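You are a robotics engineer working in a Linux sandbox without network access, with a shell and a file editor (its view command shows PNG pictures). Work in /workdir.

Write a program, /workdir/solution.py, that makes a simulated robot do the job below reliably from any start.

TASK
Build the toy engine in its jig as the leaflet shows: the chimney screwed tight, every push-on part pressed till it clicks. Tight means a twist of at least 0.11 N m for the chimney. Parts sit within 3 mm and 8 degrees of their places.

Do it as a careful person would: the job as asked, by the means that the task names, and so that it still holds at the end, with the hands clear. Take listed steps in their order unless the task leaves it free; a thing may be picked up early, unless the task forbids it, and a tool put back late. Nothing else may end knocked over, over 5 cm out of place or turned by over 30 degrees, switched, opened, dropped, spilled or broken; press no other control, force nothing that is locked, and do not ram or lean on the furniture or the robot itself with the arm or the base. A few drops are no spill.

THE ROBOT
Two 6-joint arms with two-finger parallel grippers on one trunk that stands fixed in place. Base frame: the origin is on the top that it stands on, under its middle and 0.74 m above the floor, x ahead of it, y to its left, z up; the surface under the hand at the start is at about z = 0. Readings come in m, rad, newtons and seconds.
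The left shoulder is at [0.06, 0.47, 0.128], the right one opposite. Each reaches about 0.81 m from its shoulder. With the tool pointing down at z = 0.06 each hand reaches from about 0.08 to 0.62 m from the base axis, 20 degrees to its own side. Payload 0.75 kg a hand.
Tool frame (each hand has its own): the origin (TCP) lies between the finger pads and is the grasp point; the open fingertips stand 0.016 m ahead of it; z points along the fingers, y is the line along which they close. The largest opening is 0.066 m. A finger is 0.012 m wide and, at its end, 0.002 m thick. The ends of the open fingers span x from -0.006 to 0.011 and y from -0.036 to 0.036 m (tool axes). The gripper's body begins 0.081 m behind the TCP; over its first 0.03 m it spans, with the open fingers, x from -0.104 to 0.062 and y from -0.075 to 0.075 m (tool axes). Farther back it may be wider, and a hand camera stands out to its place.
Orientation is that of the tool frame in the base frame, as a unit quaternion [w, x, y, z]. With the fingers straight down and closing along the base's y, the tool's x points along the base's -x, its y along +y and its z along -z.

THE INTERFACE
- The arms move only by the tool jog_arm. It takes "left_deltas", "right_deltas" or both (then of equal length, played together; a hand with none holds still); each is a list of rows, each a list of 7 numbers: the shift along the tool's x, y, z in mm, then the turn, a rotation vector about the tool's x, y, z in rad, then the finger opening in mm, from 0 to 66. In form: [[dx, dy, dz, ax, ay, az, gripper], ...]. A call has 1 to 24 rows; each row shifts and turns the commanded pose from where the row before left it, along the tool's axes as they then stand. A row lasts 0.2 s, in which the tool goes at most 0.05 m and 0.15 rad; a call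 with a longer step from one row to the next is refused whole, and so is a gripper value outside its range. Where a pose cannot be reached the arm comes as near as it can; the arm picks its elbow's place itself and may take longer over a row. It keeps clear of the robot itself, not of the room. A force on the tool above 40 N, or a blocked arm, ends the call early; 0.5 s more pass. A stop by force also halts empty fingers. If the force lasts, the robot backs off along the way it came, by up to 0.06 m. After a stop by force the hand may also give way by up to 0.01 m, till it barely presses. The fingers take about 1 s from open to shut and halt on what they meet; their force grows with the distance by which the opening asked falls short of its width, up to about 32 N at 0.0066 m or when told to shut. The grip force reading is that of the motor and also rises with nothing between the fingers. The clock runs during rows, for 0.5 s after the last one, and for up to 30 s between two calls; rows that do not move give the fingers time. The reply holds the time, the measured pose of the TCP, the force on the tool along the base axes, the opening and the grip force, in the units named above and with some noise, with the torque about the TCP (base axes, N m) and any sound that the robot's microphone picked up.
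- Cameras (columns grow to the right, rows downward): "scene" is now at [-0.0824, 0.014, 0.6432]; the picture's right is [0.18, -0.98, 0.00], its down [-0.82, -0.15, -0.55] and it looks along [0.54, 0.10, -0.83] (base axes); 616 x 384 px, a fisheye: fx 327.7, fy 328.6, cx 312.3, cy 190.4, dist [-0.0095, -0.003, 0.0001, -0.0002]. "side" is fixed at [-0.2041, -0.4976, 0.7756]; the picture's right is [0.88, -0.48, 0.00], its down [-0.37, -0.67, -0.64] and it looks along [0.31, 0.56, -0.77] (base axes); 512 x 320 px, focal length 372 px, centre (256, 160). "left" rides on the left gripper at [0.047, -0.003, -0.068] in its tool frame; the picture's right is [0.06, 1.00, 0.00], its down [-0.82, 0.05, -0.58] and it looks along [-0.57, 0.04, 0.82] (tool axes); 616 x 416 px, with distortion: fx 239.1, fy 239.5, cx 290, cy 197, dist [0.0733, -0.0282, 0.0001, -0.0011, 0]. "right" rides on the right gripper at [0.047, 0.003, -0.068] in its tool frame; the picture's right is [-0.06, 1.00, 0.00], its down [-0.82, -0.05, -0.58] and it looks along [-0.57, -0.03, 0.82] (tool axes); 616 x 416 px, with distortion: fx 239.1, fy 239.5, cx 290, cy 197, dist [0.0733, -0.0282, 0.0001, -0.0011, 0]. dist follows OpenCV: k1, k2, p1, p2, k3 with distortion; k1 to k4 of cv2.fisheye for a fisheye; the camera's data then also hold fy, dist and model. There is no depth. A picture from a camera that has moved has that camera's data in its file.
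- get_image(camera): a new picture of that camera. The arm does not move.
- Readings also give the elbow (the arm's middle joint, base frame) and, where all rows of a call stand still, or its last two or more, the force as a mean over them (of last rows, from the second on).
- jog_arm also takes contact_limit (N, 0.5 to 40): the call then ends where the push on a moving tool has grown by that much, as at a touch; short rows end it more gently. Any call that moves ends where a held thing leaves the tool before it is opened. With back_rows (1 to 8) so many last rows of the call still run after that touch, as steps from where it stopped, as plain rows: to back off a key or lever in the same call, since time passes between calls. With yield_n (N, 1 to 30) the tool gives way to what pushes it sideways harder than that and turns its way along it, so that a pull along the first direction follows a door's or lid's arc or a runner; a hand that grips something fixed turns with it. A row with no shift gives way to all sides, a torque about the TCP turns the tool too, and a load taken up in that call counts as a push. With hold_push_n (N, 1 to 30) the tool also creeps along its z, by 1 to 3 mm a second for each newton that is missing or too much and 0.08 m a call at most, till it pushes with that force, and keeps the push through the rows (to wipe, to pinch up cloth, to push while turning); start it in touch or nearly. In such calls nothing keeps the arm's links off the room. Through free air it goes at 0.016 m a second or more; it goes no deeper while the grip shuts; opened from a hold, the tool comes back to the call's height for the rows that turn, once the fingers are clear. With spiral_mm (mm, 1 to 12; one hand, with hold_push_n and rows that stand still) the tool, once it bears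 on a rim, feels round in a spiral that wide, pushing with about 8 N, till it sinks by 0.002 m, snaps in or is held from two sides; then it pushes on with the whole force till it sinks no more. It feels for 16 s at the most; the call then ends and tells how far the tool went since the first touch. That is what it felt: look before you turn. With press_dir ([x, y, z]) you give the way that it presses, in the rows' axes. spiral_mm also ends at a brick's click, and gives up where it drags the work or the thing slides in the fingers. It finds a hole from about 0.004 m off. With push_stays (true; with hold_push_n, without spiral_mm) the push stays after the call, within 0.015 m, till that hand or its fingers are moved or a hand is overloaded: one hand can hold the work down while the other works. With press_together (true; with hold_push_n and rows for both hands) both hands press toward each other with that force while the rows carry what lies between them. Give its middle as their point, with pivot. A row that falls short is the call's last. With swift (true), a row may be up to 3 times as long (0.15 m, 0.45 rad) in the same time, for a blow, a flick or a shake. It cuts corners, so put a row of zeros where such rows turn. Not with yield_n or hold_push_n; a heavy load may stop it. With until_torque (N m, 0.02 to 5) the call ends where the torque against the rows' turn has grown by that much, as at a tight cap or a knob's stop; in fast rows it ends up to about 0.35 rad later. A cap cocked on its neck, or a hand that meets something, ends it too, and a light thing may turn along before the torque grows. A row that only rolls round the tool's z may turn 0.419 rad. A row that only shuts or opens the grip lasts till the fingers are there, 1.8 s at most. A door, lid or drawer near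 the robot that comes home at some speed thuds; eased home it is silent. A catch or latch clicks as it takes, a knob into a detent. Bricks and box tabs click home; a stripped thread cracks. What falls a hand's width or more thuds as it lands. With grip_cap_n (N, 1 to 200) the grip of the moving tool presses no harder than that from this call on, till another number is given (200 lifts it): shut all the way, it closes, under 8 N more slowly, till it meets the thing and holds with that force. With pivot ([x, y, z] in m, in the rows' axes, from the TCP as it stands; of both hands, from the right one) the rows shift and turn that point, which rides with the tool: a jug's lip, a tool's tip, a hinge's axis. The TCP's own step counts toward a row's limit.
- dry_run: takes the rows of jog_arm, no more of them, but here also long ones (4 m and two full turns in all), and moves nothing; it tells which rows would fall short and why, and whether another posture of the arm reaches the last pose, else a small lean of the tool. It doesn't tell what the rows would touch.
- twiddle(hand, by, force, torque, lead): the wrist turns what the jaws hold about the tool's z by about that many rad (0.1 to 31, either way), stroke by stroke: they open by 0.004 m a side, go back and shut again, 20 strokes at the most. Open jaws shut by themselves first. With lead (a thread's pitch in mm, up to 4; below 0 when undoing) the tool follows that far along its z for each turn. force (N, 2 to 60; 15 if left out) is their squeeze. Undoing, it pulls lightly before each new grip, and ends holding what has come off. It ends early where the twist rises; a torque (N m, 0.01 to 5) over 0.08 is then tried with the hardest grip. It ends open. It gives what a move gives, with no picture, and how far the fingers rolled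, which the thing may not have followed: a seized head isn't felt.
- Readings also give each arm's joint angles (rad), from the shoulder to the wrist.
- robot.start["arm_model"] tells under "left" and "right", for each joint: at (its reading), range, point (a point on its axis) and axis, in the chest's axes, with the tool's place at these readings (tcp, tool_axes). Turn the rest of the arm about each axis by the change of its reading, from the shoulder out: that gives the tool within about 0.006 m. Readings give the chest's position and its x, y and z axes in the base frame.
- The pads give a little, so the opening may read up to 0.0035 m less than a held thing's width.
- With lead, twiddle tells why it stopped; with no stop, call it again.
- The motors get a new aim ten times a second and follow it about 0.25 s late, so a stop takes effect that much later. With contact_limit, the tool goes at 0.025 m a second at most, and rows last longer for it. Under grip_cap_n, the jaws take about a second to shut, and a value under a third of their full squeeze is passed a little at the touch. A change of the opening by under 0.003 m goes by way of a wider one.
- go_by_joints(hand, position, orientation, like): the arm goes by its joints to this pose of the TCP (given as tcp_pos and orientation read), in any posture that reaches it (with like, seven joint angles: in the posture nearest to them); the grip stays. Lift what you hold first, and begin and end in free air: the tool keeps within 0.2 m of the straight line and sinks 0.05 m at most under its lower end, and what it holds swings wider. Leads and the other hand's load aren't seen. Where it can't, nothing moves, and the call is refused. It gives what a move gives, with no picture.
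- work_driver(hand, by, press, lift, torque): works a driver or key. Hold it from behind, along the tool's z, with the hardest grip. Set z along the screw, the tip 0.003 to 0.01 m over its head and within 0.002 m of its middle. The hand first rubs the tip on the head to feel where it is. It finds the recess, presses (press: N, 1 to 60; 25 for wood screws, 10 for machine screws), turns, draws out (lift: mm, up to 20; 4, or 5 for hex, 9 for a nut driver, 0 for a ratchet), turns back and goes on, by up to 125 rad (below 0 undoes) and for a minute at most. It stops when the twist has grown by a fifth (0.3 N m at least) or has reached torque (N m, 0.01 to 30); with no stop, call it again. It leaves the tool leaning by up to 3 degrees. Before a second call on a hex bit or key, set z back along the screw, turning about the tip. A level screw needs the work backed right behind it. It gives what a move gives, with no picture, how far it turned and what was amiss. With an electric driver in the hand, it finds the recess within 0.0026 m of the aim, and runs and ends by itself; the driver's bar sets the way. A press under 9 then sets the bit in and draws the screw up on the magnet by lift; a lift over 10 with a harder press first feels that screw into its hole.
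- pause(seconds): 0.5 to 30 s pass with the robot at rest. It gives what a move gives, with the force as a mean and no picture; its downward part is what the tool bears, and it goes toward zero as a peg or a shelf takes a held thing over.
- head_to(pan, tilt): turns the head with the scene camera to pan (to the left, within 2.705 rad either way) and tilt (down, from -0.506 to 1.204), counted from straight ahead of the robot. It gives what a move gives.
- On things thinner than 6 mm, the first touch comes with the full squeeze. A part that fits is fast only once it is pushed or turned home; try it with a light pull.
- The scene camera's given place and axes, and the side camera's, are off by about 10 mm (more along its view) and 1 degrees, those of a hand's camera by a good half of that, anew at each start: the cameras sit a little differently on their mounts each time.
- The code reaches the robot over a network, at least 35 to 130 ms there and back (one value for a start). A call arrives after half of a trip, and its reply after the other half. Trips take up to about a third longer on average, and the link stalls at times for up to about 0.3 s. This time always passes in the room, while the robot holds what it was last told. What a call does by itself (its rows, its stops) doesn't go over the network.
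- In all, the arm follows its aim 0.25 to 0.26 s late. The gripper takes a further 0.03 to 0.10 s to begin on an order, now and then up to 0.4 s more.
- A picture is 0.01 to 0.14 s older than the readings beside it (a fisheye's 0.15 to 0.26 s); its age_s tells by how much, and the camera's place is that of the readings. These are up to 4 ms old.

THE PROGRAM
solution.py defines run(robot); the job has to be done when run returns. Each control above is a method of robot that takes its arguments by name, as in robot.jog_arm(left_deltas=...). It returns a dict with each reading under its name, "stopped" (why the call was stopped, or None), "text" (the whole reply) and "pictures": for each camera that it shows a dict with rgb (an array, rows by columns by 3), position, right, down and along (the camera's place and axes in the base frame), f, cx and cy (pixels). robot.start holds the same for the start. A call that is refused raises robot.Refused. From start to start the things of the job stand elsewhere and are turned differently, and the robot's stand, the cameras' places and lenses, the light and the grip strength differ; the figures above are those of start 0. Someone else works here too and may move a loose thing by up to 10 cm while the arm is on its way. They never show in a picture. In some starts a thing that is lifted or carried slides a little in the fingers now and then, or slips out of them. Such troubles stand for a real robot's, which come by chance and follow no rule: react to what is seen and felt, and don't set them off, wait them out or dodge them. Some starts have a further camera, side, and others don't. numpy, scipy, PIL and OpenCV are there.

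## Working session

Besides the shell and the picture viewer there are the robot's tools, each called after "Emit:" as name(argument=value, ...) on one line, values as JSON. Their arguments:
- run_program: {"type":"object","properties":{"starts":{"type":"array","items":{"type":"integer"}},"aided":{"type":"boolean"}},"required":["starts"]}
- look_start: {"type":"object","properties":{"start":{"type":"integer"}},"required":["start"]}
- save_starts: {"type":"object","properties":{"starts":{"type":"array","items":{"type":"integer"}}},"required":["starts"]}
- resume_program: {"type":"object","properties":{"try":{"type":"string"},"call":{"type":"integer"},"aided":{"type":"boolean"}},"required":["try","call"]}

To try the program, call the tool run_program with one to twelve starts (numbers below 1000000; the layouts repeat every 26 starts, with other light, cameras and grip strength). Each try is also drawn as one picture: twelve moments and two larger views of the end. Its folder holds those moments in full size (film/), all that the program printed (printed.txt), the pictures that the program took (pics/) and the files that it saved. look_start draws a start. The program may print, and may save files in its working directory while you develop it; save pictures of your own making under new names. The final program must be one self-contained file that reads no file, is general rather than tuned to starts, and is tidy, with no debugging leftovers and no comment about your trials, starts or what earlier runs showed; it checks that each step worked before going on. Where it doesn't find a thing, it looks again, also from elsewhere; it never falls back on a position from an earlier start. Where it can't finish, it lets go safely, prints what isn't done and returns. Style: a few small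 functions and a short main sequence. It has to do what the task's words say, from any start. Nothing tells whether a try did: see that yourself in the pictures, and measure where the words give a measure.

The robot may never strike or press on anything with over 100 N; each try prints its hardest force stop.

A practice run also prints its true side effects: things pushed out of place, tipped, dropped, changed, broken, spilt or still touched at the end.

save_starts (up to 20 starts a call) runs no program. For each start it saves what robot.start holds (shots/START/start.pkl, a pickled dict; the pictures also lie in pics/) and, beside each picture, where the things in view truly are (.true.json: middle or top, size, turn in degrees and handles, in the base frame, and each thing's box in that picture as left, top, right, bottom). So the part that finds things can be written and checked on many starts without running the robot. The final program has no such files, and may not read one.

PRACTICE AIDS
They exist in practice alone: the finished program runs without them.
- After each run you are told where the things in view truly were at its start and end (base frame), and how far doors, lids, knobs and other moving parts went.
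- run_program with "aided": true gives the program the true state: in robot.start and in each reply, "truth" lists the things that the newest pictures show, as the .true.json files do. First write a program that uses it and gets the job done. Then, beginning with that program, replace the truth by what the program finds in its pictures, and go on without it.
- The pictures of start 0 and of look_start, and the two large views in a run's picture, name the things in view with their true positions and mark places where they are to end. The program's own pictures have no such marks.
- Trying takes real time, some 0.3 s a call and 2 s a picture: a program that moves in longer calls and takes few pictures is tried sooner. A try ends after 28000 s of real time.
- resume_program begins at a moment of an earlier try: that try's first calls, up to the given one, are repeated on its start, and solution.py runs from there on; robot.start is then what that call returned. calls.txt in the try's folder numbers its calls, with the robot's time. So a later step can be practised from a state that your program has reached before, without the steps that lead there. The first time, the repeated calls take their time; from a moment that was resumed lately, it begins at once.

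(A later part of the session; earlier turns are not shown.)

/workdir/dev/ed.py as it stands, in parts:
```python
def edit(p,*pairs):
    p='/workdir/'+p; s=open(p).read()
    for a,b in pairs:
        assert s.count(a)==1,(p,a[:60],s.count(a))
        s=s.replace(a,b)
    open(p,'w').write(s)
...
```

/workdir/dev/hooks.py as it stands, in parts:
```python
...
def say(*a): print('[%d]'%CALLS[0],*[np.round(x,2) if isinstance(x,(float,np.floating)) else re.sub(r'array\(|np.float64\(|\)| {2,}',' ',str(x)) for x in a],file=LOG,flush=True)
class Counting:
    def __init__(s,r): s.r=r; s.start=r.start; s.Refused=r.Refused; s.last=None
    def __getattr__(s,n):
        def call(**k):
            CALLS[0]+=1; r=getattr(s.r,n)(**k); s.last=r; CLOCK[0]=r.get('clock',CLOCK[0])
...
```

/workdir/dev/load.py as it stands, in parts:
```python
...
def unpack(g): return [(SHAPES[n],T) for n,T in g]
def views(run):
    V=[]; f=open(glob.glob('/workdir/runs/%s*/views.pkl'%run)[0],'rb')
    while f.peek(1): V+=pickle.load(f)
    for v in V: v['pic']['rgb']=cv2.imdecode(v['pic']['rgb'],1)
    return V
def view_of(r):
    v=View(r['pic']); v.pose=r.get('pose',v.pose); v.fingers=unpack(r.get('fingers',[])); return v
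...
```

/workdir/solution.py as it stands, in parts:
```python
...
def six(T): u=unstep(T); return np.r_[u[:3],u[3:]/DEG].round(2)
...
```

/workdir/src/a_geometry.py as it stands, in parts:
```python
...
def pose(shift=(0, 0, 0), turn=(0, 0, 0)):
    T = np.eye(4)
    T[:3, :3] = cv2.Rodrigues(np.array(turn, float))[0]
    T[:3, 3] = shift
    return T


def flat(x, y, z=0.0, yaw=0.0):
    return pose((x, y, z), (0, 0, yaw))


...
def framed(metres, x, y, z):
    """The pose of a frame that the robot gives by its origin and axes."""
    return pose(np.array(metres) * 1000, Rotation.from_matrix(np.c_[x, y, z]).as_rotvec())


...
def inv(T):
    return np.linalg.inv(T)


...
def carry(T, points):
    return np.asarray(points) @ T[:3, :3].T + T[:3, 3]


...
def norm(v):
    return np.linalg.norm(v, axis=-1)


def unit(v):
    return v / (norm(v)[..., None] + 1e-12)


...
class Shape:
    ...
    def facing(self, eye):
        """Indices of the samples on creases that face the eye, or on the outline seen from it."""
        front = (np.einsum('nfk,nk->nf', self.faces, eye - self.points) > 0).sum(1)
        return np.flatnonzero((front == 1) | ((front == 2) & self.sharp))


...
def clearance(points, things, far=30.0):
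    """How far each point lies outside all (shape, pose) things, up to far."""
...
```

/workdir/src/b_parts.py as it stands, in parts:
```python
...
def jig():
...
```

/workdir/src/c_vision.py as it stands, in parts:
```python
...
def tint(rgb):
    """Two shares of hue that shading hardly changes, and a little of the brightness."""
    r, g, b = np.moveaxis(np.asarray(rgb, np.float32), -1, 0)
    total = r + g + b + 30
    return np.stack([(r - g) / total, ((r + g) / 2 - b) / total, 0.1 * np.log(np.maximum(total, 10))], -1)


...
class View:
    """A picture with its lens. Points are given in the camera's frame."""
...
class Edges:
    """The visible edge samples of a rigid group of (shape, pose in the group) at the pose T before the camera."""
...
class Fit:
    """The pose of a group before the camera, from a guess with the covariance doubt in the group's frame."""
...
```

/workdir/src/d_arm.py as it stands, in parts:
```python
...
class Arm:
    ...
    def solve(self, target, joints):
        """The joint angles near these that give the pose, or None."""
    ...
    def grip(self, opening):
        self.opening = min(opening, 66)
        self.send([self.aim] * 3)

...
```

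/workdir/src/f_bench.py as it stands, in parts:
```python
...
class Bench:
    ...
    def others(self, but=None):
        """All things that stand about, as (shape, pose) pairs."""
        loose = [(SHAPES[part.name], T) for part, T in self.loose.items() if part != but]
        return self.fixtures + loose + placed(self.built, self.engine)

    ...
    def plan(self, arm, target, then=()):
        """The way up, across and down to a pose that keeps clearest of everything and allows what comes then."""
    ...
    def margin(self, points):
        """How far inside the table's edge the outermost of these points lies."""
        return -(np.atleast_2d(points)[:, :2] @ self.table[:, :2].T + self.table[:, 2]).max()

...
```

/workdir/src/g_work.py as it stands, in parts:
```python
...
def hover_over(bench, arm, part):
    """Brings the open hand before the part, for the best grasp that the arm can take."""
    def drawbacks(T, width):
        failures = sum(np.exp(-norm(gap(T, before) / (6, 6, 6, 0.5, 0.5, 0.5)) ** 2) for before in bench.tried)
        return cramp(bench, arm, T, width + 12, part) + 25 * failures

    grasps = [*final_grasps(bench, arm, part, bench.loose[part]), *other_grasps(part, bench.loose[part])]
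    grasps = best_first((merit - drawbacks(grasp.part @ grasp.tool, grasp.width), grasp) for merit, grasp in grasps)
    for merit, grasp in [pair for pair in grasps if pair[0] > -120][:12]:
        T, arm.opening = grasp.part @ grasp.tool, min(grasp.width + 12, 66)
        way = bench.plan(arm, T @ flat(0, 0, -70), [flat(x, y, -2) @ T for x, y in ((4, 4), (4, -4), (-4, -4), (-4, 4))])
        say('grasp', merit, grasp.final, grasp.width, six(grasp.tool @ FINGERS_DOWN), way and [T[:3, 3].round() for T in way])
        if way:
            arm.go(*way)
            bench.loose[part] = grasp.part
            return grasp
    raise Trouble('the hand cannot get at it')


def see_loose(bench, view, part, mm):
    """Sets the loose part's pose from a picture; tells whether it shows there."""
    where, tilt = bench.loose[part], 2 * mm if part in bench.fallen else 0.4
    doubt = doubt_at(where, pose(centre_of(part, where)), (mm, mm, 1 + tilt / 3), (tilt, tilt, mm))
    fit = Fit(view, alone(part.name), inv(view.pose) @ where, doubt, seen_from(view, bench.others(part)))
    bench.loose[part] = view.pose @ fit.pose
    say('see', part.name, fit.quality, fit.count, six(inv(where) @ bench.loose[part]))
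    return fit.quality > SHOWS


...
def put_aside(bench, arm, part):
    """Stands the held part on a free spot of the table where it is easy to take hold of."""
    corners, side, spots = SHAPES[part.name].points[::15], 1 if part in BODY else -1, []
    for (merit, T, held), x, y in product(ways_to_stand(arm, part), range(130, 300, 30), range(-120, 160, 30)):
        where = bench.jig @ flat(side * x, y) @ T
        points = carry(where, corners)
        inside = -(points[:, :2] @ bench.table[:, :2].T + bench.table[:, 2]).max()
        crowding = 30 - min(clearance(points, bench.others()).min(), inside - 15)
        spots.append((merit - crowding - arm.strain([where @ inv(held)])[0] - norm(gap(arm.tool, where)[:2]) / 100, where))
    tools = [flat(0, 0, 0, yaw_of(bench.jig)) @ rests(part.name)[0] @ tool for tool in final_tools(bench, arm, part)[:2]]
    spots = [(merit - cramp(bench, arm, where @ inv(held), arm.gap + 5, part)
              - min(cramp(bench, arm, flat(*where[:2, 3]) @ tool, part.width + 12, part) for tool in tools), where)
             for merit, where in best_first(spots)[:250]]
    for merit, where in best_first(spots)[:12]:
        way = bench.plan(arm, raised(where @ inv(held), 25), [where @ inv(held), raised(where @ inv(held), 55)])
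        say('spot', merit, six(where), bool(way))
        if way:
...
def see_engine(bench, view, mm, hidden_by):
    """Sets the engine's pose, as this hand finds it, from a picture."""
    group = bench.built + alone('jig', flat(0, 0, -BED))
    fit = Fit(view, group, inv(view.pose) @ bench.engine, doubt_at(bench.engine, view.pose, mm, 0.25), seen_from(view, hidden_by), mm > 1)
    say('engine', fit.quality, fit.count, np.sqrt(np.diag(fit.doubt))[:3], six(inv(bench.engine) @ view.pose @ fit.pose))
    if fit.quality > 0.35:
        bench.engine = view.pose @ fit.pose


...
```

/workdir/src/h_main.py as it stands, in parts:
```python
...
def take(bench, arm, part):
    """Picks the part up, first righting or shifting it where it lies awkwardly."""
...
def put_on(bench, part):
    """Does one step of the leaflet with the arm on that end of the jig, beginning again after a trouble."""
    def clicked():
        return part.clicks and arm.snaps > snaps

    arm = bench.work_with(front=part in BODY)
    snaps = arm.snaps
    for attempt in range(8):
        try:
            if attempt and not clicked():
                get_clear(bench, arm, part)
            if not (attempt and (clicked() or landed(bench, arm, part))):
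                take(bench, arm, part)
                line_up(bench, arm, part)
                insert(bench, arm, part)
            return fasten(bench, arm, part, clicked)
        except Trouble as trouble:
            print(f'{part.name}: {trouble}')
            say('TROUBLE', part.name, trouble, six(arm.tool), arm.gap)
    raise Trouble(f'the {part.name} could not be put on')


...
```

View /workdir/runs/058_start26000/film.png

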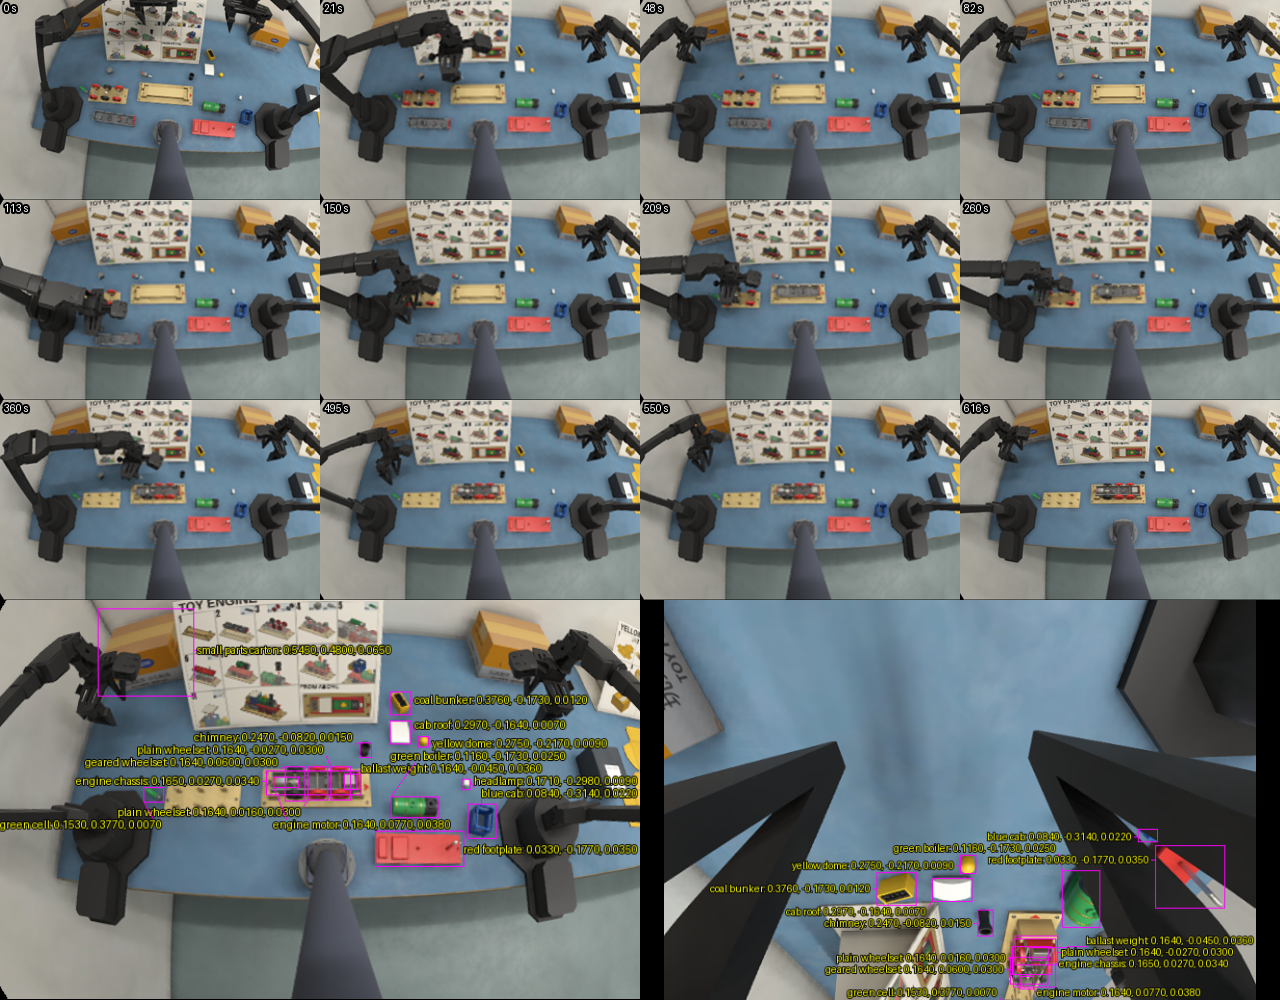

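```bash
cd /workdir; cat src/a_geometry.py src/c_vision.py; cat dev/ed.py dev/load.py
```

```text
from collections import defaultdict, namedtuple
from contextlib import suppress
from functools import cache
from itertools import chain, islice, product

import cv2
import numpy as np
from scipy.ndimage import distance_transform_edt
from scipy.spatial import ConvexHull
from scipy.spatial.transform import Rotation

DEG = np.pi / 180
X, Y, Z = np.eye(3)


class Trouble(Exception):
    """A step did not work."""


# ---------------------------------------------------------------- poses (4 x 4, mm and rad)

def pose(shift=(0, 0, 0), turn=(0, 0, 0)):
    T = np.eye(4)
    T[:3, :3] = cv2.Rodrigues(np.array(turn, float))[0]
    T[:3, 3] = shift
    return T


def flat(x, y, z=0.0, yaw=0.0):
    return pose((x, y, z), (0, 0, yaw))


def raised(T, height):
    return flat(0, 0, height) @ T


def framed(metres, x, y, z):
    """The pose of a frame that the robot gives by its origin and axes."""
    return pose(np.array(metres) * 1000, Rotation.from_matrix(np.c_[x, y, z]).as_rotvec())


def step(six):
    return pose(six[:3], six[3:])


def unstep(T):
    return np.r_[T[:3, 3], Rotation.from_matrix(T[:3, :3]).as_rotvec()]


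def inv(T):
    return np.linalg.inv(T)


def gap(A, B):
    """The shift and turn, along the outer axes, that take pose A to pose B."""
    return np.r_[B[:3, 3] - A[:3, 3], Rotation.from_matrix(B[:3, :3] @ A[:3, :3].T).as_rotvec()]


def between(A, B, mm, rad):
    """Evenly spaced poses on the straight way from A to B, no farther apart than this."""
    way = gap(A, B)
    count = int(np.ceil(max(norm(way[:3]) / mm, norm(way[3:]) / rad, 1e-9)))
    return [pose(share * way[:3]) @ turned(A, share * way[3:]) for share in np.arange(1, count + 1) / count]


def carry(T, points):
    return np.asarray(points) @ T[:3, :3].T + T[:3, 3]


def yaw_of(T):
    return np.arctan2(T[1, 0], T[0, 0])


def tilt_of(T):
    return np.arccos(np.clip(T[2, 2], -1, 1))


def turned(T, turn):
    """The pose turned about its own origin, by a rotation vector along the outer axes."""
    return pose(T[:3, 3], turn) @ pose(-T[:3, 3]) @ T


def norm(v):
    return np.linalg.norm(v, axis=-1)


def unit(v):
    return v / (norm(v)[..., None] + 1e-12)


def best_first(pairs):
    return sorted(pairs, key=lambda pair: -pair[0])


def adjoint(T):
    """Takes a small step in the frame T to the same step in the frame that T is given in."""
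    R = T[:3, :3]
    return np.block([[R, np.cross(T[:3, 3], R.T).T], [np.zeros((3, 3)), R]])


def spread(mm, degrees):
    """Covariance of a small step with these deviations along and about the three axes."""
    return np.diag(np.r_[np.broadcast_to(mm, 3), np.broadcast_to(degrees, 3) * DEG] ** 2)


# ---------------------------------------------------------------- shapes: unions of convex solids

def box(colour, x, y, z):
    return colour, np.array([(a, b, c) for a in x for b in y for c in z], float)


def prism(colour, axis, outline, ends):
    """A convex outline in the other two axes, drawn out along the given one."""
    return colour, np.array([np.insert(np.array(p, float), axis, e) for e in ends for p in outline])


def lathe(colour, axis, middle, *rings, sides=32):
    """A convex solid of revolution from rings given as (radius, place along the axis)."""
    turn = np.arange(sides) * 2 * np.pi / sides
    circle = np.c_[np.cos(turn), np.sin(turn)]
    return colour, np.vstack([np.insert(middle + r * circle, axis, at, axis=1) for r, at in rings])


def mirrored(axis, *solids):
    flip = 1 - 2 * np.eye(3)[axis]
    return [*solids, *[(colour, points * flip) for colour, points in solids]]


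class Shape:
    """Convex solids, with sample points along the edges that may show in a picture."""

    def __init__(self, solids, pitch=1.5):
        self.pieces, self.solids, rows, first = solids, [], [], 0
        for colour, points in solids:
            hull = ConvexHull(points)
            middle = (points.min(0) + points.max(0)) / 2
            planes = np.unique(hull.equations.round(5), axis=0)
            self.solids.append((colour, planes, middle, norm(points - middle).max()))
            for i, (corners, beside) in enumerate(zip(hull.simplices, hull.neighbors)):
                for k, j in enumerate(beside):
                    faces = hull.equations[[i, j], :3]
                    if j > i and faces[0] @ faces[1] < 0.9999:
                        a, b = corners[k - 1], corners[k - 2]
                        count = max(1, round(norm(points[a] - points[b]) / pitch))
                        rows += [(first + a, first + b, (n + 0.5) / count, *faces.ravel()) for n in range(count)]
            first += len(points)
        rows = np.array(rows)
        self.corners = np.vstack([points for _, points in solids])
        self.ends, self.share = rows[:, :2].astype(int), rows[:, 2:3]
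        a, b = self.corners[self.ends.T]
        self.points, self.along = a + self.share * (b - a), unit(b - a)
        self.faces = rows[:, 3:].reshape(-1, 2, 3)
        self.sharp = (self.faces[:, 0] * self.faces[:, 1]).sum(1) < np.cos(33 * DEG)

    def facing(self, eye):
        """Indices of the samples on creases that face the eye, or on the outline seen from it."""
        front = (np.einsum('nfk,nk->nf', self.faces, eye - self.points) > 0).sum(1)
        return np.flatnonzero((front == 1) | ((front == 2) & self.sharp))


def cast(things, rays):
    """Range, colour and normal of what each ray from the camera meets first among (shape, pose) things."""
    reach, colours, normals = np.full(len(rays), 1e4), np.zeros((len(rays), 3)), np.zeros((len(rays), 3))
    for shape, T in things:
        eye, local = inv(T)[:3, 3], rays @ T[:3, :3]
        for colour, planes, middle, radius in shape.solids:
            near = np.flatnonzero(norm(middle - eye) ** 2 - np.maximum(local @ (middle - eye), 0) ** 2 < radius ** 2)
            if len(near):
                slope = local[near] @ planes[:, :3].T
                t = -(planes[:, :3] @ eye + planes[:, 3]) / np.where(slope == 0, 1e-12, slope)
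                entries = np.where(slope < 0, t, -1e9)
                entry = entries.max(1)
                hit = (entry > 0) & (entry < np.where(slope >= 0, t, 1e9).min(1)) & (entry < reach[near])
                reach[near[hit]], colours[near[hit]] = entry[hit], colour
                normals[near[hit]] = planes[entries[hit].argmax(1), :3] @ T[:3, :3].T
    return reach, colours, normals


def clearance(points, things, far=30.0):
    """How far each point lies outside all (shape, pose) things, up to far."""
    least = np.full(points.shape[:-1], far)
    for shape, T in things:
        local = carry(inv(T), points)
        near = ((local > shape.corners.min(0) - far) & (local < shape.corners.max(0) + far)).all(-1)
        for _, planes, _, _ in shape.solids if near.any() else ():
            least[near] = np.minimum(least[near], (local[near] @ planes[:, :3].T + planes[:, 3]).max(1))
    return least


# ---------------------------------------------------------------- fitting shapes to pictures

EDGE_NOISE = 1.5  # pixels
SCREENS = [SHAPES[name] for name in ('finger', 'other finger', 'leaflet')]  # these hide what lies behind them
SHOWS = 0.22  # the share of its edges that a picture has to show of a thing


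def tint(rgb):
    """Two shares of hue that shading hardly changes, and a little of the brightness."""
    r, g, b = np.moveaxis(np.asarray(rgb, np.float32), -1, 0)
    total = r + g + b + 30
    return np.stack([(r - g) / total, ((r + g) / 2 - b) / total, 0.1 * np.log(np.maximum(total, 10))], -1)


def likeness(tints, colour):
    """How much each tint looks like the colour, be it shaded or blurred into the table's: from 0 to 1."""
    seen, expected = (tints - tint(TABLE)) * (1, 1, 1.5), (tint(colour) - tint(TABLE)) * (1, 1, 1.5)
    size = norm(expected)
    if size == 0:
        return np.exp(-0.5 * norm(seen / (0.025, 0.035, 0.07)) ** 2)
    share = np.clip(seen @ expected / size ** 2, np.clip(0.85 - 0.65 * size, 0.45, 1), 1.4)[..., None]
    slack = (0.02 + 0.12 * share * size + 0.02 * (max(colour) < 60)) * (1, 1, {STEEL: 3.5, GREY: 1.6}.get(colour, 1.2))
    darkness = np.clip(-seen[..., 2] / 0.04 - 2.6, 0, 1) * (norm(seen[..., :2]) < 0.2)
    return np.maximum(np.exp(-0.5 * norm((seen - share * expected) / slack) ** 2), darkness * (max(colour) < 60))


def balanced(rgb):
    """The picture with its brightness and colour cast set so that the table has its usual colour."""
    few = rgb[::4, ::4]
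    for _ in range(2):
        table = norm((tint(few) - tint(TABLE))[..., :2]) < 0.055
        if table.mean() > 0.02:
            gain = (TABLE / np.percentile(few[table], 60, axis=0)).astype(np.float32)
            rgb, few = rgb * gain, few * gain
    return rgb


def sample(image, pixels):
    pixels = pixels.astype(np.float32)
    return cv2.remap(image, pixels[..., 0], pixels[..., 1], cv2.INTER_LINEAR, borderMode=cv2.BORDER_REPLICATE)


class View:
    """A picture with its lens. Points are given in the camera's frame."""

    def __init__(self, picture):
        self.rgb = balanced(picture['rgb'].astype(np.float32))
        self.size = np.array(self.rgb.shape[1::-1])
        self.focal = np.float32([picture['f'], picture.get('fy', picture['f'])])
        self.centre, self.dist = np.float32([picture['cx'], picture['cy']]), np.float32(picture.get('dist', np.zeros(5)))
        self.fisheye = picture.get('model') == 'fisheye'
        self.given = framed(*(picture[key] for key in ('position', 'right', 'down', 'along')))
        self.pose, self.fingers, self.tints = self.given, [], tint(self.rgb)
        self.resembles = cache(lambda colour: likeness(self.tints, colour).astype(np.float32))
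        self.expect([])

    def expect(self, things):
        """Takes note of the known things, given in the base frame, so that they count as background."""
        self.known, covers = seen_from(self, things), defaultdict(lambda: np.zeros(self.rgb.shape[:2], np.uint8))
        for shape, T in self.known:
            for colour, points in [(None, shape.points)] if shape in SCREENS else shape.pieces:
                points = carry(T, points)
                if (points[:, 2] > 10).any():
                    outline = cv2.convexHull(self.project(points[points[:, 2] > 10]).astype(np.int32))
                    cv2.fillConvexPoly(covers[colour], outline, 1)
        self.hidden, self.maps = covers.pop(None, 0) > 0, {}
        self.explained = np.max([0 * self.resembles(TABLE)] + [cv2.dilate(cover, np.ones((7, 7))) * self.resembles(colour)
                                                               for colour, cover in covers.items()], 0)

    def like(self, colour):
        """How much each pixel looks like a new thing of this colour, or like background if it is the table's."""
        colour = tuple(map(int, colour))
        if colour not in self.maps:
            image = self.resembles(colour)
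            image = np.maximum(image, self.explained) if colour == TABLE else image * (1 - 0.85 * self.explained)
            self.maps[colour] = np.where(self.hidden, np.float32(0.15), image)
        return self.maps[colour]

    def project(self, points):
        depth = np.maximum(points[..., 2], 1)
        x, y = points[..., 0] / depth, points[..., 1] / depth
        square, k = x * x + y * y, self.dist
        if self.fisheye:
            radius = np.sqrt(square) + 1e-9
            angle = np.arctan(radius)
            square = angle * angle
            scale = angle * (1 + square * (k[0] + square * (k[1] + square * (k[2] + square * k[3])))) / radius
            u, v = x * scale, y * scale
        else:
            square = np.minimum(square, 3.0)
            scale = 1 + square * (k[0] + square * k[1]) + 2 * k[2] * y + 2 * k[3] * x
            u, v = x * scale + k[3] * square, y * scale + k[2] * square
        return np.stack([u * self.focal[0] + self.centre[0], v * self.focal[1] + self.centre[1]], -1)

    def shows(self, points, margin=4):
        pixels = self.project(points)
        return (points[..., 2] > 10) & ((pixels > margin) & (pixels < self.size - 1 - margin)).all(-1)


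class Edges:
    """The visible edge samples of a rigid group of (shape, pose in the group) at the pose T before the camera."""

    def __init__(self, view, group, T, others=(), most=700):
        found = []
        for member, (shape, inside) in enumerate(group):
            index = shape.facing(inv(T @ inside)[:3, 3])
            found.append(np.c_[carry(inside, shape.points[index]), shape.along[index] @ inside[:3, :3].T,
                               np.full(len(index), member), index])
        found = np.vstack(found)
        found = found[view.shows(carry(T, found[:, :3]))]
        found = found[np.random.default_rng(0).permutation(len(found))[:3 * most]]
        points = carry(T, found[:, :3])
        rays, along = unit(points), found[:, 3:6] @ T[:3, :3].T
        aside = unit(np.cross(rays, along)) * 1.5 / view.focal[0]
        things = [(shape, T @ inside) for shape, inside in group] + list(others)
        met = cast(things, unit(np.vstack([rays, rays - aside, rays + aside])))
        reach, colours, normals = (a.reshape(3, len(rays), *a.shape[1:]) for a in met)
        colours[reach > 9e3] = TABLE
        change = tint(colours[2]) - tint(colours[1])
        real = (norm(change) > 0.01) | (norm(normals[2] - normals[1]) > 0.5) | (abs(reach[2] - reach[1]) > 4)
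        clear = (reach[0] > norm(points) - 0.4) & (reach[1:].min(0) > norm(points) - 5)
        keep = np.flatnonzero(real & clear & (norm(np.cross(rays, along)) > 0.2))[:most]
        self.view, self.points, self.along = view, found[keep, :3], found[keep, 3:6]
        self.member, self.index = found[keep, 6:].astype(int).T
        self.change, self.sides = change[keep], colours[1:, keep]
        self.place(T)

    def place(self, T):
        """Works out each sample's pixel, its normal there and how a small step of the group moves it."""
        points = carry(T, self.points)
        self.pixels = self.view.project(points)
        slopes = np.stack([self.view.project(points + 0.01 * axis) - self.pixels for axis in T[:3, :3].T], -1) / 0.01
        tangent = unit(np.einsum('nij,nj->ni', slopes, self.along))
        self.normal = np.c_[-tangent[:, 1], tangent[:, 0]]
        self.flow = np.concatenate([slopes, np.cross(self.points[:, None], slopes)], -1)
        self.slope = np.einsum('ni,nij->nj', self.normal, self.flow)

    def agreement(self, before, after):
        """How well a change of colour across each edge agrees with the expected one, from 0 to 1."""
        size = norm(self.change)[:, None]
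        agreed = np.einsum('nkc,nc->nk', tint(after) - tint(before), self.change) / (0.25 * size ** 2 + 1e-9)
        return np.where(size > 0.03, np.clip(agreed, 0, 1), 1)

    def match(self, width):
        """For each sample, how far along its normal the picture's edge lies (pixels), and how clear it is."""
        steps = np.arange(-np.ceil(2.5 * width) - 2, np.ceil(2.5 * width) + 2.1, 0.5)
        line = self.pixels[:, None] + steps[:, None] * self.normal[:, None]
< truncated lines 337-347 >
...f, moves, blur):
        """How well the picture, blurred, shows these edges after each of many small steps of the group."""
        few = slice(0, 250)
        pixels = self.pixels[few, None] + (self.flow[few] @ moves.T).swapaxes(1, 2)
        image = cv2.GaussianBlur(self.view.tints, (0, 0), 0.7 * blur)
        aside = blur * self.normal[few, None]
        seen = sample(image, pixels + aside) - sample(image, pixels - aside)
        size = norm(self.change[few])[:, None]
        agreed = (seen @ self.change[few, :, None])[..., 0] / (size ** 2 + 1e-9).astype(np.float32)
        return np.where(size > 0.03, np.tanh(2 * agreed), 0.4 * np.tanh(norm(seen) / 0.03)).mean(0)


def search(edges, doubt):
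    """The small step of the group, within the covariance doubt, after which its edges show best."""
    random = np.random.default_rng(1)
    root = np.linalg.cholesky(doubt)
    moves = 1.3 * random.standard_normal((1500, 6))
    gain, axes = np.linalg.eigh(root.T @ edges.slope.T @ edges.slope @ root / len(edges.slope))
    for blur in (3.0, 3.0, 2.0, 1.5, 1.0):
        merit = edges.score(moves @ root.T, blur) - 0.004 * (moves ** 2).sum(1)
        best = moves[np.argsort(-merit)[:30]]
        jitter = np.minimum(0.5 * blur / np.sqrt(gain + 1e-9), 0.4) * random.standard_normal((570, 6)) @ axes.T
        moves = np.vstack([best, np.repeat(best, 19, 0) + jitter])
    return root @ best[0]


class Fit:
    """The pose of a group before the camera, from a guess with the covariance doubt in the group's frame."""

    def __init__(self, view, group, guess, doubt, others=(), wide=True):
        self.pose, self.quality, self.count, self.doubt = guess, 0.0, 0, doubt
        self.sureness, firm = np.zeros((6, 6)), np.linalg.inv(doubt)
        edges = Edges(view, group, guess, others)
        if len(edges.points) >= 15 and wide:
            self.pose = guess @ step(search(edges, doubt))
        for widths in ((3, 2.5, 2), (1.5, 1.2, 1, 1)):
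            edges = Edges(view, group, self.pose, others)
            if len(edges.points) < 15:
                return
            for width in widths:
                edges.place(self.pose)
                offset, clearness = edges.match(width)
                move, off_guess = np.zeros(6), unstep(inv(guess) @ self.pose)
                for _ in range(4):
                    miss = offset - edges.slope @ move
                    weight = clearness / (1 + (miss / (0.5 * width)) ** 2) ** 2
                    self.sureness = (edges.slope.T * weight) @ edges.slope / EDGE_NOISE ** 2
                    pull = edges.slope.T @ (weight * offset) / EDGE_NOISE ** 2
                    move = np.linalg.solve(self.sureness + firm, pull - firm @ off_guess)
                self.pose = self.pose @ step(move)
        self.edges, self.hits, self.count = edges, clearness * np.exp(-0.5 * miss ** 2), len(miss)
        self.telling = np.where(norm(edges.change) > 0.03, 1, 0.2)
        self.quality = np.average(self.hits, weights=self.telling)
        self.doubt = np.linalg.inv(self.sureness + firm)


def seen_from(view, things):
    """Things given in the base frame, and the fingers of a hand's camera, as they lie before the camera."""
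    return placed(things, inv(view.pose)) + view.fingers


def doubt_at(T, frame, mm, degrees):
    """What a small step of a frame, with these deviations, does to a thing at T that goes with it."""
    A = adjoint(inv(T) @ frame)
    return A @ spread(mm, degrees) @ A.T


class Looks:
    """How a group on the table looks from nine sides: coloured points on it and points of the table round it."""

    def __init__(self, group):
        corners = np.vstack([carry(T, shape.corners) for shape, T in group])
        self.group, self.size = group, norm(corners[:, :2]).max()
        self.breadth, self.height = np.ptp(corners[:, :2], axis=0).min(), min(corners[:, 2].max(), 40)
        cell, random, rows = max(1, self.size / 50), np.random.default_rng(0), []
        across = np.arange(-self.size - 30, self.size + 30, cell)
        grid = np.stack(np.meshgrid(across, across, [5000]), -1).reshape(-1, 3)
        for turn, tilt in [(0, 0), *[(turn, 38) for turn in range(0, 360, 45)]]:
            eye = flat(0, 0, self.height / 2, turn * DEG) @ pose(turn=(np.pi - tilt * DEG) * Y) @ flat(0, 0, -5000)
            reach, colours, normals = cast([(shape, inv(eye) @ T) for shape, T in group], unit(grid))
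            missed = reach.reshape(len(across), -1) > 9e3
            outside, nearest = distance_transform_edt(missed, cell, return_indices=True)
            points = carry(eye, unit(grid) * reach.reshape(missed.shape)[tuple(nearest)].reshape(-1, 1))
            colours[missed.ravel()] = TABLE
            usable = np.flatnonzero((~missed | (abs(outside - 5 - cell) < cell)).ravel() & (points[:, 2] < 60))
            _, kinds, counts = np.unique(colours[usable], axis=0, return_inverse=True, return_counts=True)
            steady = np.where(np.isin(colours[:, 0], STEEL + GREY), 0.2 + abs(normals @ eye[2, :3]), 1)  # steep metal mirrors the table
            worth = counts[kinds.ravel()] ** -0.5 * steady[usable]
            rows += [np.r_[points[i], colours[i], -eye[:3, 2]] for i in random.choice(usable, 64, p=worth / worth.sum())]
        self.points, colours, self.sides = np.split(np.float32(rows), 3, axis=1)
        self.palette, kinds = np.unique(colours, axis=0, return_inverse=True)
        self.kinds, self.table = kinds.ravel(), (self.palette == TABLE).all(1)

    def poses(self, view, tries):
        """The poses of tries given as x, y, yaw, a rise toward the camera and two tilts."""
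        T, middles = np.tile(np.eye(4), (len(tries), 1, 1)), tries[:, :3] * (1, 1, 0) + self.height / 2 * Z
        T[:, :3, :3] = Rotation.from_euler('ZXY', tries[:, [2, 4, 5]]).as_matrix()
        T[:, :3, 3] = middles + tries[:, 3:4] * unit(view.pose[:3, 3] - middles) - self.height / 2 * T[:, :3, 2]
        return T

    def merit(self, views, poses):
        """How well the pictures' colours agree with the group at each pose, from 0 to 1."""
        batches, merits = np.array_split(poses, len(poses) // 100 + 1), 1
        for view in views:
            images = np.stack([view.like(colour) for colour in self.palette])
            merits = merits * np.concatenate([self.agreement(view, images, batch) for batch in batches])
        return merits ** (1 / len(views))

    def agreement(self, view, images, poses):
        T = np.float32(inv(view.pose) @ poses)
        points = (T[:, :3].swapaxes(0, 1).reshape(-1, 4) @ np.insert(self.points, 3, 1, axis=1).T).reshape(3, len(T), -1)
        columns, rows = (view.project(np.moveaxis(points, 0, -1)) + 0.5).astype(np.int32).T
        seen = images[self.kinds[:, None], rows.clip(0, view.size[1] - 1), columns.clip(0, view.size[0] - 1)]
        weight = np.exp(-12 * (self.sides @ np.einsum('nij,ni->jn', T[:, :3, :3], unit(T[:, :3, 3])) + 1))
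        member = np.eye(len(self.palette), dtype=np.float32)[self.kinds].T
        totals = member @ weight + 1e-12
        shares = np.where(self.table[:, None], 1, totals / totals[~self.table].sum(0))
        return ((0.1 + 0.9 * (member @ (weight * seen)) / totals) ** shares).prod(0)

    def leaders(self, tries, merits, count):
        """The best tries at different places."""
        best = []
        while len(best) < count and merits.max() > 0:
            best.append(merits.argmax())
            merits = merits * (norm(tries[:, :2] - tries[best[-1], :2]) > 8 + 0.4 * self.size)
        return tries[best]

    def hunches(self, view, middle, radius):
        """Places within radius of middle that have the group's colours, with background round them."""
        def share(colour, mm):
            return cv2.blur(view.like(colour), (1 + 2 * int(mm * view.focal[0] / view.pose[2, 3]),) * 2)[rows, columns]

        tries = np.random.default_rng(0).uniform(-1, 1, (int(radius ** 2 / 3), 6)) * (radius, radius, np.pi, 0, 0, 0)
        tries = tries[norm(tries[:, :2]) < radius] + np.r_[middle[:2], 0, 0, 0, 0]
        centres = carry(inv(view.pose), tries[:, :3] * (1, 1, 0) + self.height / 2 * Z)
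        columns, rows = view.project(centres).astype(int).clip(0, view.size - 1).T
        near, far, amounts = self.breadth / 2, self.breadth / 2 + 25, np.bincount(self.kinds) * ~self.table
        apart = (far ** 2 * share(TABLE, far) - near ** 2 * share(TABLE, near)) / (far ** 2 - near ** 2)
        own = np.prod([(0.03 + share(colour, near)) ** amount for colour, amount in zip(self.palette, amounts / amounts.sum())], 0)
        hope = (own - 0.03) * (0.05 + apart.clip(0, 1) ** 2) * view.shows(centres)
        return self.leaders(tries[hope > 0.003], hope[hope > 0.003], 24) if hope.max() > 0.006 else tries[:0]

    def polish(self, views, tries, count, askew=False):
        """Shifts and turns the tries, and tilts them if they may lie askew, to where the colours agree best."""
        random = np.random.default_rng(0)
        for stride, keep, spun in ((0.25, 20, 240), (0.25, 14, 60), (0.2, 10, 60), (0.2, 8, 10), (0.1, 7, 10), (0.1, 6, 0), (0.04, count, 0)):
            many = 400 if askew else 80
            jitter = stride * random.standard_normal((spun + many, 1, 6)) * (self.size + 5, self.size + 5, 1.5, 40 * askew, askew, askew)
            jitter[:spun, :, 2] += random.integers(1, 16, (spun, 1)) * np.pi / (8 if keep > 8 else 2)
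            jitter[spun + many // 3:] *= 10 ** random.uniform(-1.5, 0, (many - many // 3, 1, 6))
            shift = (jitter[..., 0] + 1j * jitter[..., 1]) * np.exp(1j * tries[:, 2])
            moved = tries + jitter
            moved[..., :2] = tries[:, :2] + np.stack([shift.real, shift.imag], -1)
            tries = np.vstack([tries, *moved]).clip((-1e4, -1e4, -99, 0, -0.8, -0.8), (1e4, 1e4, 99, 70, 0.8, 0.8))
            tries = self.leaders(tries, self.merit(views, self.poses(views[0], tries)), 1 if askew else keep)
        return tries

    def judge(self, views, T, askew=False):
        """Fits the group that lies near the pose T, flat on the table unless askew; gives a score and its pose."""
        doubt, qualities = spread((2 + self.size / 40) * (1 - Z / 2), (8, 8, 7) if askew else (0.5, 0.5, 7)), []
        for view in views:
            doubt = doubt + doubt_at(T, view.pose, (0.7, 0.7, 6 if len(views) == 1 or (askew and not qualities) else 1.5), 0.2)
            fit = Fit(view, self.group, inv(view.pose) @ T, doubt, view.known)
            T, doubt = view.pose @ fit.pose, 4 * fit.doubt
            qualities.append(fit.quality)
        if not askew:
            x, y, _ = view.pose[:3, 3] + (T - view.pose)[:3, 3] * view.pose[2, 3] / (view.pose - T)[2, 3]
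            T = flat(x, y, 0, yaw_of(T))
        return np.mean(qualities) * self.merit(views, T[None])[0], T

    def find(self, views, middle, radius, heading=0.0, bias=0.08, count=4, askew=False):
        """Where the group may lie within radius of middle, as (score, pose) pairs, the best first.

        Turns near to heading are favoured by the share bias. With askew it may also lie on other things.
        """
        view, found = views[0], []
        tries = np.vstack([self.hunches(view, middle, radius) for view in views])
        for place in self.polish(views, tries, count) if len(tries) else ():
            poses = self.poses(view, place + np.outer(range(4), np.eye(6)[2]) * np.pi / 2)
            merits = self.merit(views, poses)
            rivals = [self.judge(views, T) for T in poses[merits > 0.75 * merits.max()]]
            if askew and self.support(view, poses[0]) < 12:
                score, T = self.judge(views, self.poses(view, self.polish(views, place[None], 1, askew))[0], askew)
                rivals.append((score * 0.85 * (self.support(view, T) < 6), T))
            found += best_first((score * (1 + bias * np.cos(yaw_of(T) - heading)), T) for score, T in rivals)[:1]
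        return best_first(found)

    def support(self, view, T):
        """How near the group at this pose comes to a known thing."""
        return clearance(carry(inv(view.pose) @ T, self.points[~self.table[self.kinds]]), view.known).min()
def edit(p,*pairs):
    p='/workdir/'+p; s=open(p).read()
    for a,b in pairs:
        assert s.count(a)==1,(p,a[:60],s.count(a))
        s=s.replace(a,b)
    open(p,'w').write(s)
def cut(p,start,end,new):
    p='/workdir/'+p; s=open(p).read(); i=s.index(start); j=s.index(end,i) if end else len(s)
    open(p,'w').write(s[:i]+new+s[j:])
# loads the sources as one namespace
import sys,pickle,json,os,glob,time
os.environ["OMP_NUM_THREADS"]="1";os.environ["OPENBLAS_NUM_THREADS"]="1"
sys.path[:0]=['/workdir/dev']
def say(*a): pass
for _f in sorted(glob.glob('/workdir/src/*.py')): exec(compile(open(_f).read(),_f,'exec'))
cv2.setNumThreads(1)
np.set_printoptions(precision=2,suppress=True,linewidth=200)
from sheet import sheet,lab
TRUE={'engine chassis':'chassis','geared wheelset':'geared wheelset','plain wheelset':'wheelset','engine motor':'motor','ballast weight':'weight','green boiler':'boiler','green cell':'cell','red footplate':'footplate','chimney':'chimney','yellow dome':'dome','headlamp':'headlamp','blue cab':'cab','cab roof':'roof','coal bunker':'bunker','engine leaflet':'leaflet'}
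def truth_poses(tr):
    out={}
    for t in (tr['things'] if isinstance(tr,dict) else tr):
        n=TRUE.get(t['name'])
        if n:
            c=np.array(t['centre'])*1000; T=flat(c[0],c[1],c[2] if 'wheel' in n else c[2]-t['size'][2]*500,t['yaw']*DEG)
            out[n]=T@flat(6.5,0) if n=='chassis' else T
    return out
def overlay(view,edges_list,s=2,crop=None,gamma=1):
    im=(255*(view.rgb.clip(0,255)/255)**gamma).astype(np.uint8)[:,:,::-1]
    im=cv2.resize(im,None,fx=s,fy=s,interpolation=cv2.INTER_CUBIC)
    for e in edges_list:
        if len(e.points)==0: continue
        off,cl=e.match(1.0)
        for p,o,c in zip(e.pixels,off,cl):
            col=(0,255,0) if abs(o)<.8 and c>.3 else (255,0,255)
            q=((p+.5)*s-.5).round().astype(int); cv2.rectangle(im,tuple(q),tuple(q+(s>2.5)),col,-1)
    if crop is not None: x0,x1,y0,y1=(np.array(crop)*s).astype(int); im=im[y0:y1,x0:x1]
    return im
def six(T): u=unstep(T); return np.r_[u[:3],u[3:]/DEG].round(2)
class Fake:
    def __init__(s,start): s.start=start
    def get_image(s,camera): return {'pictures':{camera:s.pic}}
def replay(arm,e):
    arm.note(e['read']); arm.robot.pic=e['pic']; return arm.look()
NAME={id(v):k for k,v in SHAPES.items()}
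def pack(g): return [(NAME.get(id(s),'?'),T) for s,T in g]
def unpack(g): return [(SHAPES[n],T) for n,T in g]
def views(run):
    V=[]; f=open(glob.glob('/workdir/runs/%s*/views.pkl'%run)[0],'rb')
    while f.peek(1): V+=pickle.load(f)
    for v in V: v['pic']['rgb']=cv2.imdecode(v['pic']['rgb'],1)
    return V
def view_of(r):
    v=View(r['pic']); v.pose=r.get('pose',v.pose); v.fingers=unpack(r.get('fingers',[])); return v
def wrap(angle): return (angle + np.pi) % (2 * np.pi) - np.pi
```

```bash
cd /workdir && python - <<'EOF'
exec(open('dev/ed.py').read())
edit('src/a_geometry.py',("from collections import defaultdict, namedtuple\n",
'''"""Builds the toy engine in its jig, in the leaflet's order.

The things are found by fitting their shapes to the pictures. Each arm is first calibrated on the jig. Each part is then
picked up, lined up by the hand's camera and put on, and checked by its looks, its click or its twist.
"""
from collections import defaultdict, namedtuple
'''))
edit('src/c_vision.py',
("""        self.pose, self.quality, self.count, self.doubt = guess, 0.0, 0, doubt
        self.sureness, firm = np.zeros((6, 6)), np.linalg.inv(doubt)
        edges = Edges(view, group, guess, others)
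""","""        self.pose, self.quality, self.doubt = guess, 0.0, doubt
        edges, firm = Edges(view, group, guess, others), inv(doubt)
"""),
("self.sureness = (edges.slope.T * weight)","sureness = (edges.slope.T * weight)"),
("np.linalg.solve(self.sureness + firm,","np.linalg.solve(sureness + firm,"),
("""        self.edges, self.hits, self.count = edges, clearness * np.exp(-0.5 * miss ** 2), len(miss)
        self.telling = np.where(norm(edges.change) > 0.03, 1, 0.2)
        self.quality = np.average(self.hits, weights=self.telling)
        self.doubt = np.linalg.inv(self.sureness + firm)
""","""        self.quality = np.average(clearness * np.exp(-0.5 * miss ** 2), weights=np.where(norm(edges.change) > 0.03, 1, 0.2))
        self.doubt = inv(sureness + firm)
"""),
("""        for member, (shape, inside) in enumerate(group):
            index = shape.facing(inv(T @ inside)[:3, 3])
            found.append(np.c_[carry(inside, shape.points[index]), shape.along[index] @ inside[:3, :3].T,
                               np.full(len(index), member), index])
""","""        for shape, inside in group:
            index = shape.facing(inv(T @ inside)[:3, 3])
            found.append(np.c_[carry(inside, shape.points[index]), shape.along[index] @ inside[:3, :3].T])
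"""),
("""        self.member, self.index = found[keep, 6:].astype(int).T
""",""))
edit('src/g_work.py',
("fit.quality, fit.count, six(inv(where)","fit.quality, six(inv(where)"),
("fit.quality, fit.count, np.sqrt","fit.quality, np.sqrt"),
("""        inside = -(points[:, :2] @ bench.table[:, :2].T + bench.table[:, 2]).max()
        crowding = 30 - min(clearance(points, bench.others()).min(), inside - 15)
""","""        crowding = 30 - min(clearance(points, bench.others()).min(), bench.margin(points) - 15)
"""),
('''    """Brings the open hand before the part, for the best grasp that the arm can take."""''',
 '''    """Brings the open hand before the part, for the best grasp that the arm can take, if need be with little slack."""'''),
("""    for merit, grasp in [pair for pair in grasps if pair[0] > -120][:12]:
        T, arm.opening = grasp.part @ grasp.tool, min(grasp.width + 12, 66)
        way = bench.plan(arm, T @ flat(0, 0, -70), [flat(x, y, -2) @ T for x, y in ((4, 4), (4, -4), (-4, -4), (-4, 4))])
        say('grasp', merit,""","""    for slack, (merit, grasp) in product((4, 1), [pair for pair in grasps if pair[0] > -120][:12]):
        T, arm.opening = grasp.part @ grasp.tool, min(grasp.width + 8 + slack, 66)
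        then = [flat(x * slack, y * slack, -slack / 2) @ T for x, y in ((1, 1), (1, -1), (-1, -1), (-1, 1))]
        way = bench.plan(arm, T @ flat(0, 0, -70), then)
        if not way and arm.gap > arm.opening + 2:  # the robot judges a way with the fingers as they stand
            arm.grip(arm.opening)
            way = bench.plan(arm, T @ flat(0, 0, -70), then)
        say('grasp', slack, merit,"""))
edit('src/h_main.py',("    except Trouble as trouble:\n        print(f'Stopped","    except (Trouble, robot.Refused) as trouble:\n        print(f'Stopped"))
EOF
sed -n '/def match/,/def score/p' src/c_vision.py; grep -n "\.sides\|\.ends\|\.share\b\|\.member\|\.index\b\|sureness\|\.given\b" src/*.py; python -m pyflakes --version 2>&1 | head -1
```

```text
    def match(self, width):
        """For each sample, how far along its normal the picture's edge lies (pixels), and how clear it is."""
        steps = np.arange(-np.ceil(2.5 * width) - 2, np.ceil(2.5 * width) + 2.1, 0.5)
        line = self.pixels[:, None] + steps[:, None] * self.normal[:, None]
        tangent = self.normal[:, None, ::-1] * (1, -1)
        colour = sum(sample(self.view.rgb, line + t * tangent) for t in (-1.3, 0, 1.3)) / 3
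        jump = norm(colour[:, 4:-2] - colour[:, 2:-4]) + 0.5 * norm(colour[:, 5:-1] - colour[:, 1:-5])
        contrast = jump / (colour[:, 3:-3].sum(-1) / 3 + 40) * self.agreement(colour[:, :-6], colour[:, 6:])
        left, middle, right = jump[:, :-2], jump[:, 1:-1], jump[:, 2:]
        clearness = ((middle >= left) & (middle > right)) * (contrast ** 2 / (contrast ** 2 + 0.2 ** 2))[:, 1:-1]
        best = np.arange(len(line)), (clearness * np.exp(-0.5 * (steps[4:-4] / width) ** 2)).argmax(1)
        fine = 0.25 * (right - left)[best] / np.maximum((2 * middle - left - right)[best], 1e-6)
        return steps[4:-4][best[1]] + np.clip(fine, -0.25, 0.25), clearness[best]

    def score(self, moves, blur):
src/a_geometry.py:154:        self.ends, self.share = rows[:, :2].astype(int), rows[:, 2:3]
src/a_geometry.py:155:        a, b = self.corners[self.ends.T]
src/a_geometry.py:156:        self.points, self.along = a + self.share * (b - a), unit(b - a)
src/c_vision.py:54:        self.given = framed(*(picture[key] for key in ('position', 'right', 'down', 'along')))
src/c_vision.py:55:        self.pose, self.fingers, self.tints = self.given, [], tint(self.rgb)
src/c_vision.py:125:        self.change, self.sides = change[keep], colours[1:, keep]
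src/c_vision.py:203:                    sureness = (edges.slope.T * weight) @ edges.slope / EDGE_NOISE ** 2
src/c_vision.py:205:                    move = np.linalg.solve(sureness + firm, pull - firm @ off_guess)
src/c_vision.py:208:        self.doubt = inv(sureness + firm)
src/c_vision.py:244:        self.points, colours, self.sides = np.split(np.float32(rows), 3, axis=1)
src/c_vision.py:268:        weight = np.exp(-12 * (self.sides @ np.einsum('nij,ni->jn', T[:, :3, :3], unit(T[:, :3, 3])) + 1))
src/d_arm.py:26:        self.given_mount = inv(self.rest_tool) @ View(start['pictures'][side]).given
src/e_calibration.py:18:            own, slopes = 6 + 12 * arms.index(arm), np.zeros((6, len(usual)))
python3.13: No module named pyflakes
```

```bash
cd /workdir && python - <<'EOF'
exec(open('dev/ed.py').read())
edit('src/g_work.py',
("""        then = [flat(x * slack, y * slack, -slack / 2) @ T for x, y in ((1, 1), (1, -1), (-1, -1), (-1, 1))]
        way = bench.plan(arm, T @ flat(0, 0, -70), then)
        if not way and arm.gap > arm.opening + 2:  # the robot judges a way with the fingers as they stand
            arm.grip(arm.opening)
            way = bench.plan(arm, T @ flat(0, 0, -70), then)
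""","""        if arm.gap > arm.opening + 4:  # the robot judges a way with the fingers as they stand
            arm.grip(arm.opening)
        corners = slack * np.array([(1, 1, -0.5), (1, -1, -0.5), (-1, -1, -0.5), (-1, 1, -0.5)])
        way = bench.plan(arm, T @ flat(0, 0, -70), [pose(corner) @ T for corner in corners])
"""))
edit('src/c_vision.py',
("""        self.view, self.points, self.along = view, found[keep, :3], found[keep, 3:6]
        self.change, self.sides = change[keep], colours[1:, keep]
""","""        self.view, self.points, self.along, self.change = view, found[keep, :3], found[keep, 3:], change[keep]
"""),
("found[:, 3:6] @ T","found[:, 3:] @ T"),
("""        self.given = framed(*(picture[key] for key in ('position', 'right', 'down', 'along')))
        self.pose, self.fingers, self.tints = self.given, [], tint(self.rgb)
""","""        self.pose = framed(*(picture[key] for key in ('position', 'right', 'down', 'along')))
        self.fingers, self.tints = [], tint(self.rgb)
"""))
edit('src/d_arm.py',("View(start['pictures'][side]).given","View(start['pictures'][side]).pose"))
edit('src/a_geometry.py',
("self.pieces, self.solids, rows, first = solids, [], [], 0","self.pieces, self.solids, rows = solids, [], []"),
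("""                        a, b = corners[k - 1], corners[k - 2]
                        count = max(1, round(norm(points[a] - points[b]) / pitch))
                        rows += [(first + a, first + b, (n + 0.5) / count, *faces.ravel()) for n in range(count)]
            first += len(points)
        rows = np.array(rows)
        self.corners = np.vstack([points for _, points in solids])
        self.ends, self.share = rows[:, :2].astype(int), rows[:, 2:3]
        a, b = self.corners[self.ends.T]
        self.points, self.along = a + self.share * (b - a), unit(b - a)
        self.faces = rows[:, 3:].reshape(-1, 2, 3)
""","""                        a, b = points[corners[k - 1]], points[corners[k - 2]]
                        count = max(1, round(norm(b - a) / pitch))
                        rows += [(a + (n + 0.5) / count * (b - a), unit(b - a), *faces) for n in range(count)]
        rows = np.array(rows)
        self.corners = np.vstack([points for _, points in solids])
        self.points, self.along, self.faces = rows[:, 0], rows[:, 1], rows[:, 2:]
"""))
EOF
python - <<'EOF'
import glob,numpy as np,time
def load(d):
    ns={'say':lambda *a:None}
    t=time.time()
    for f in sorted(glob.glob(d+'/*.py')): exec(compile(open(f).read(),f,'exec'),ns)
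    print(d,time.time()-t)
    return ns
a,b=load('/workdir/src'),load('/workdir/dev/src_old9')
for k in a['SHAPES']:
    for at in ('points','along','faces','sharp','corners'):
        assert np.allclose(getattr(a['SHAPES'][k],at),getattr(b['SHAPES'][k],at)),(k,at)
print('same')
EOF
cd /workdir; grep -n "\.given\b" dev/hooks.py dev/load.py dev/show.py; cat > /tmp/eq.py <<'EOF'
import os; os.chdir('/tmp')
exec(open('/workdir/dev/load.py').read())
V=views('058_start26000')
n=0
for r in V[8:30]:
    v=view_of(r)
    for f in r['fits'][:1]:
        try: fit=Fit(v,unpack(f['group']),f['guess'],f['doubt'],unpack(f['others']))
        except KeyError: continue
        print(r['call'],round(fit.quality,3),round(f['quality'],3),abs(fit.pose-f['pose']).max().round(3))
EOF
python /tmp/eq.py; python dev/build.py log
```

```text
/workdir/src 0.689112663269043
/workdir/dev/src_old9 0.18669581413269043
same
19 0.854 0.854 0.0
22 0.837 0.837 0.0
25 0.876 0.876 0.0
28 0.882 0.882 0.0
31 0.893 0.893 0.0
34 0.887 0.887 0.0
39 0.871 0.871 0.0
42 0.887 0.887 0.0
45 0.873 0.873 0.0
48 0.86 0.86 0.0
51 0.881 0.881 0.0
54 0.889 0.889 0.0
57 0.894 0.894 0.0
60 0.898 0.898 0.0
64 0.669 0.669 0.0
66 0.669 0.669 0.0
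68 0.669 0.669 0.0
70 0.67 0.67 0.0
73 0.775 0.775 0.0
77 0.004 0.004 0.0
85 0.828 0.828 0.0
88 0.547 0.547 0.0
```

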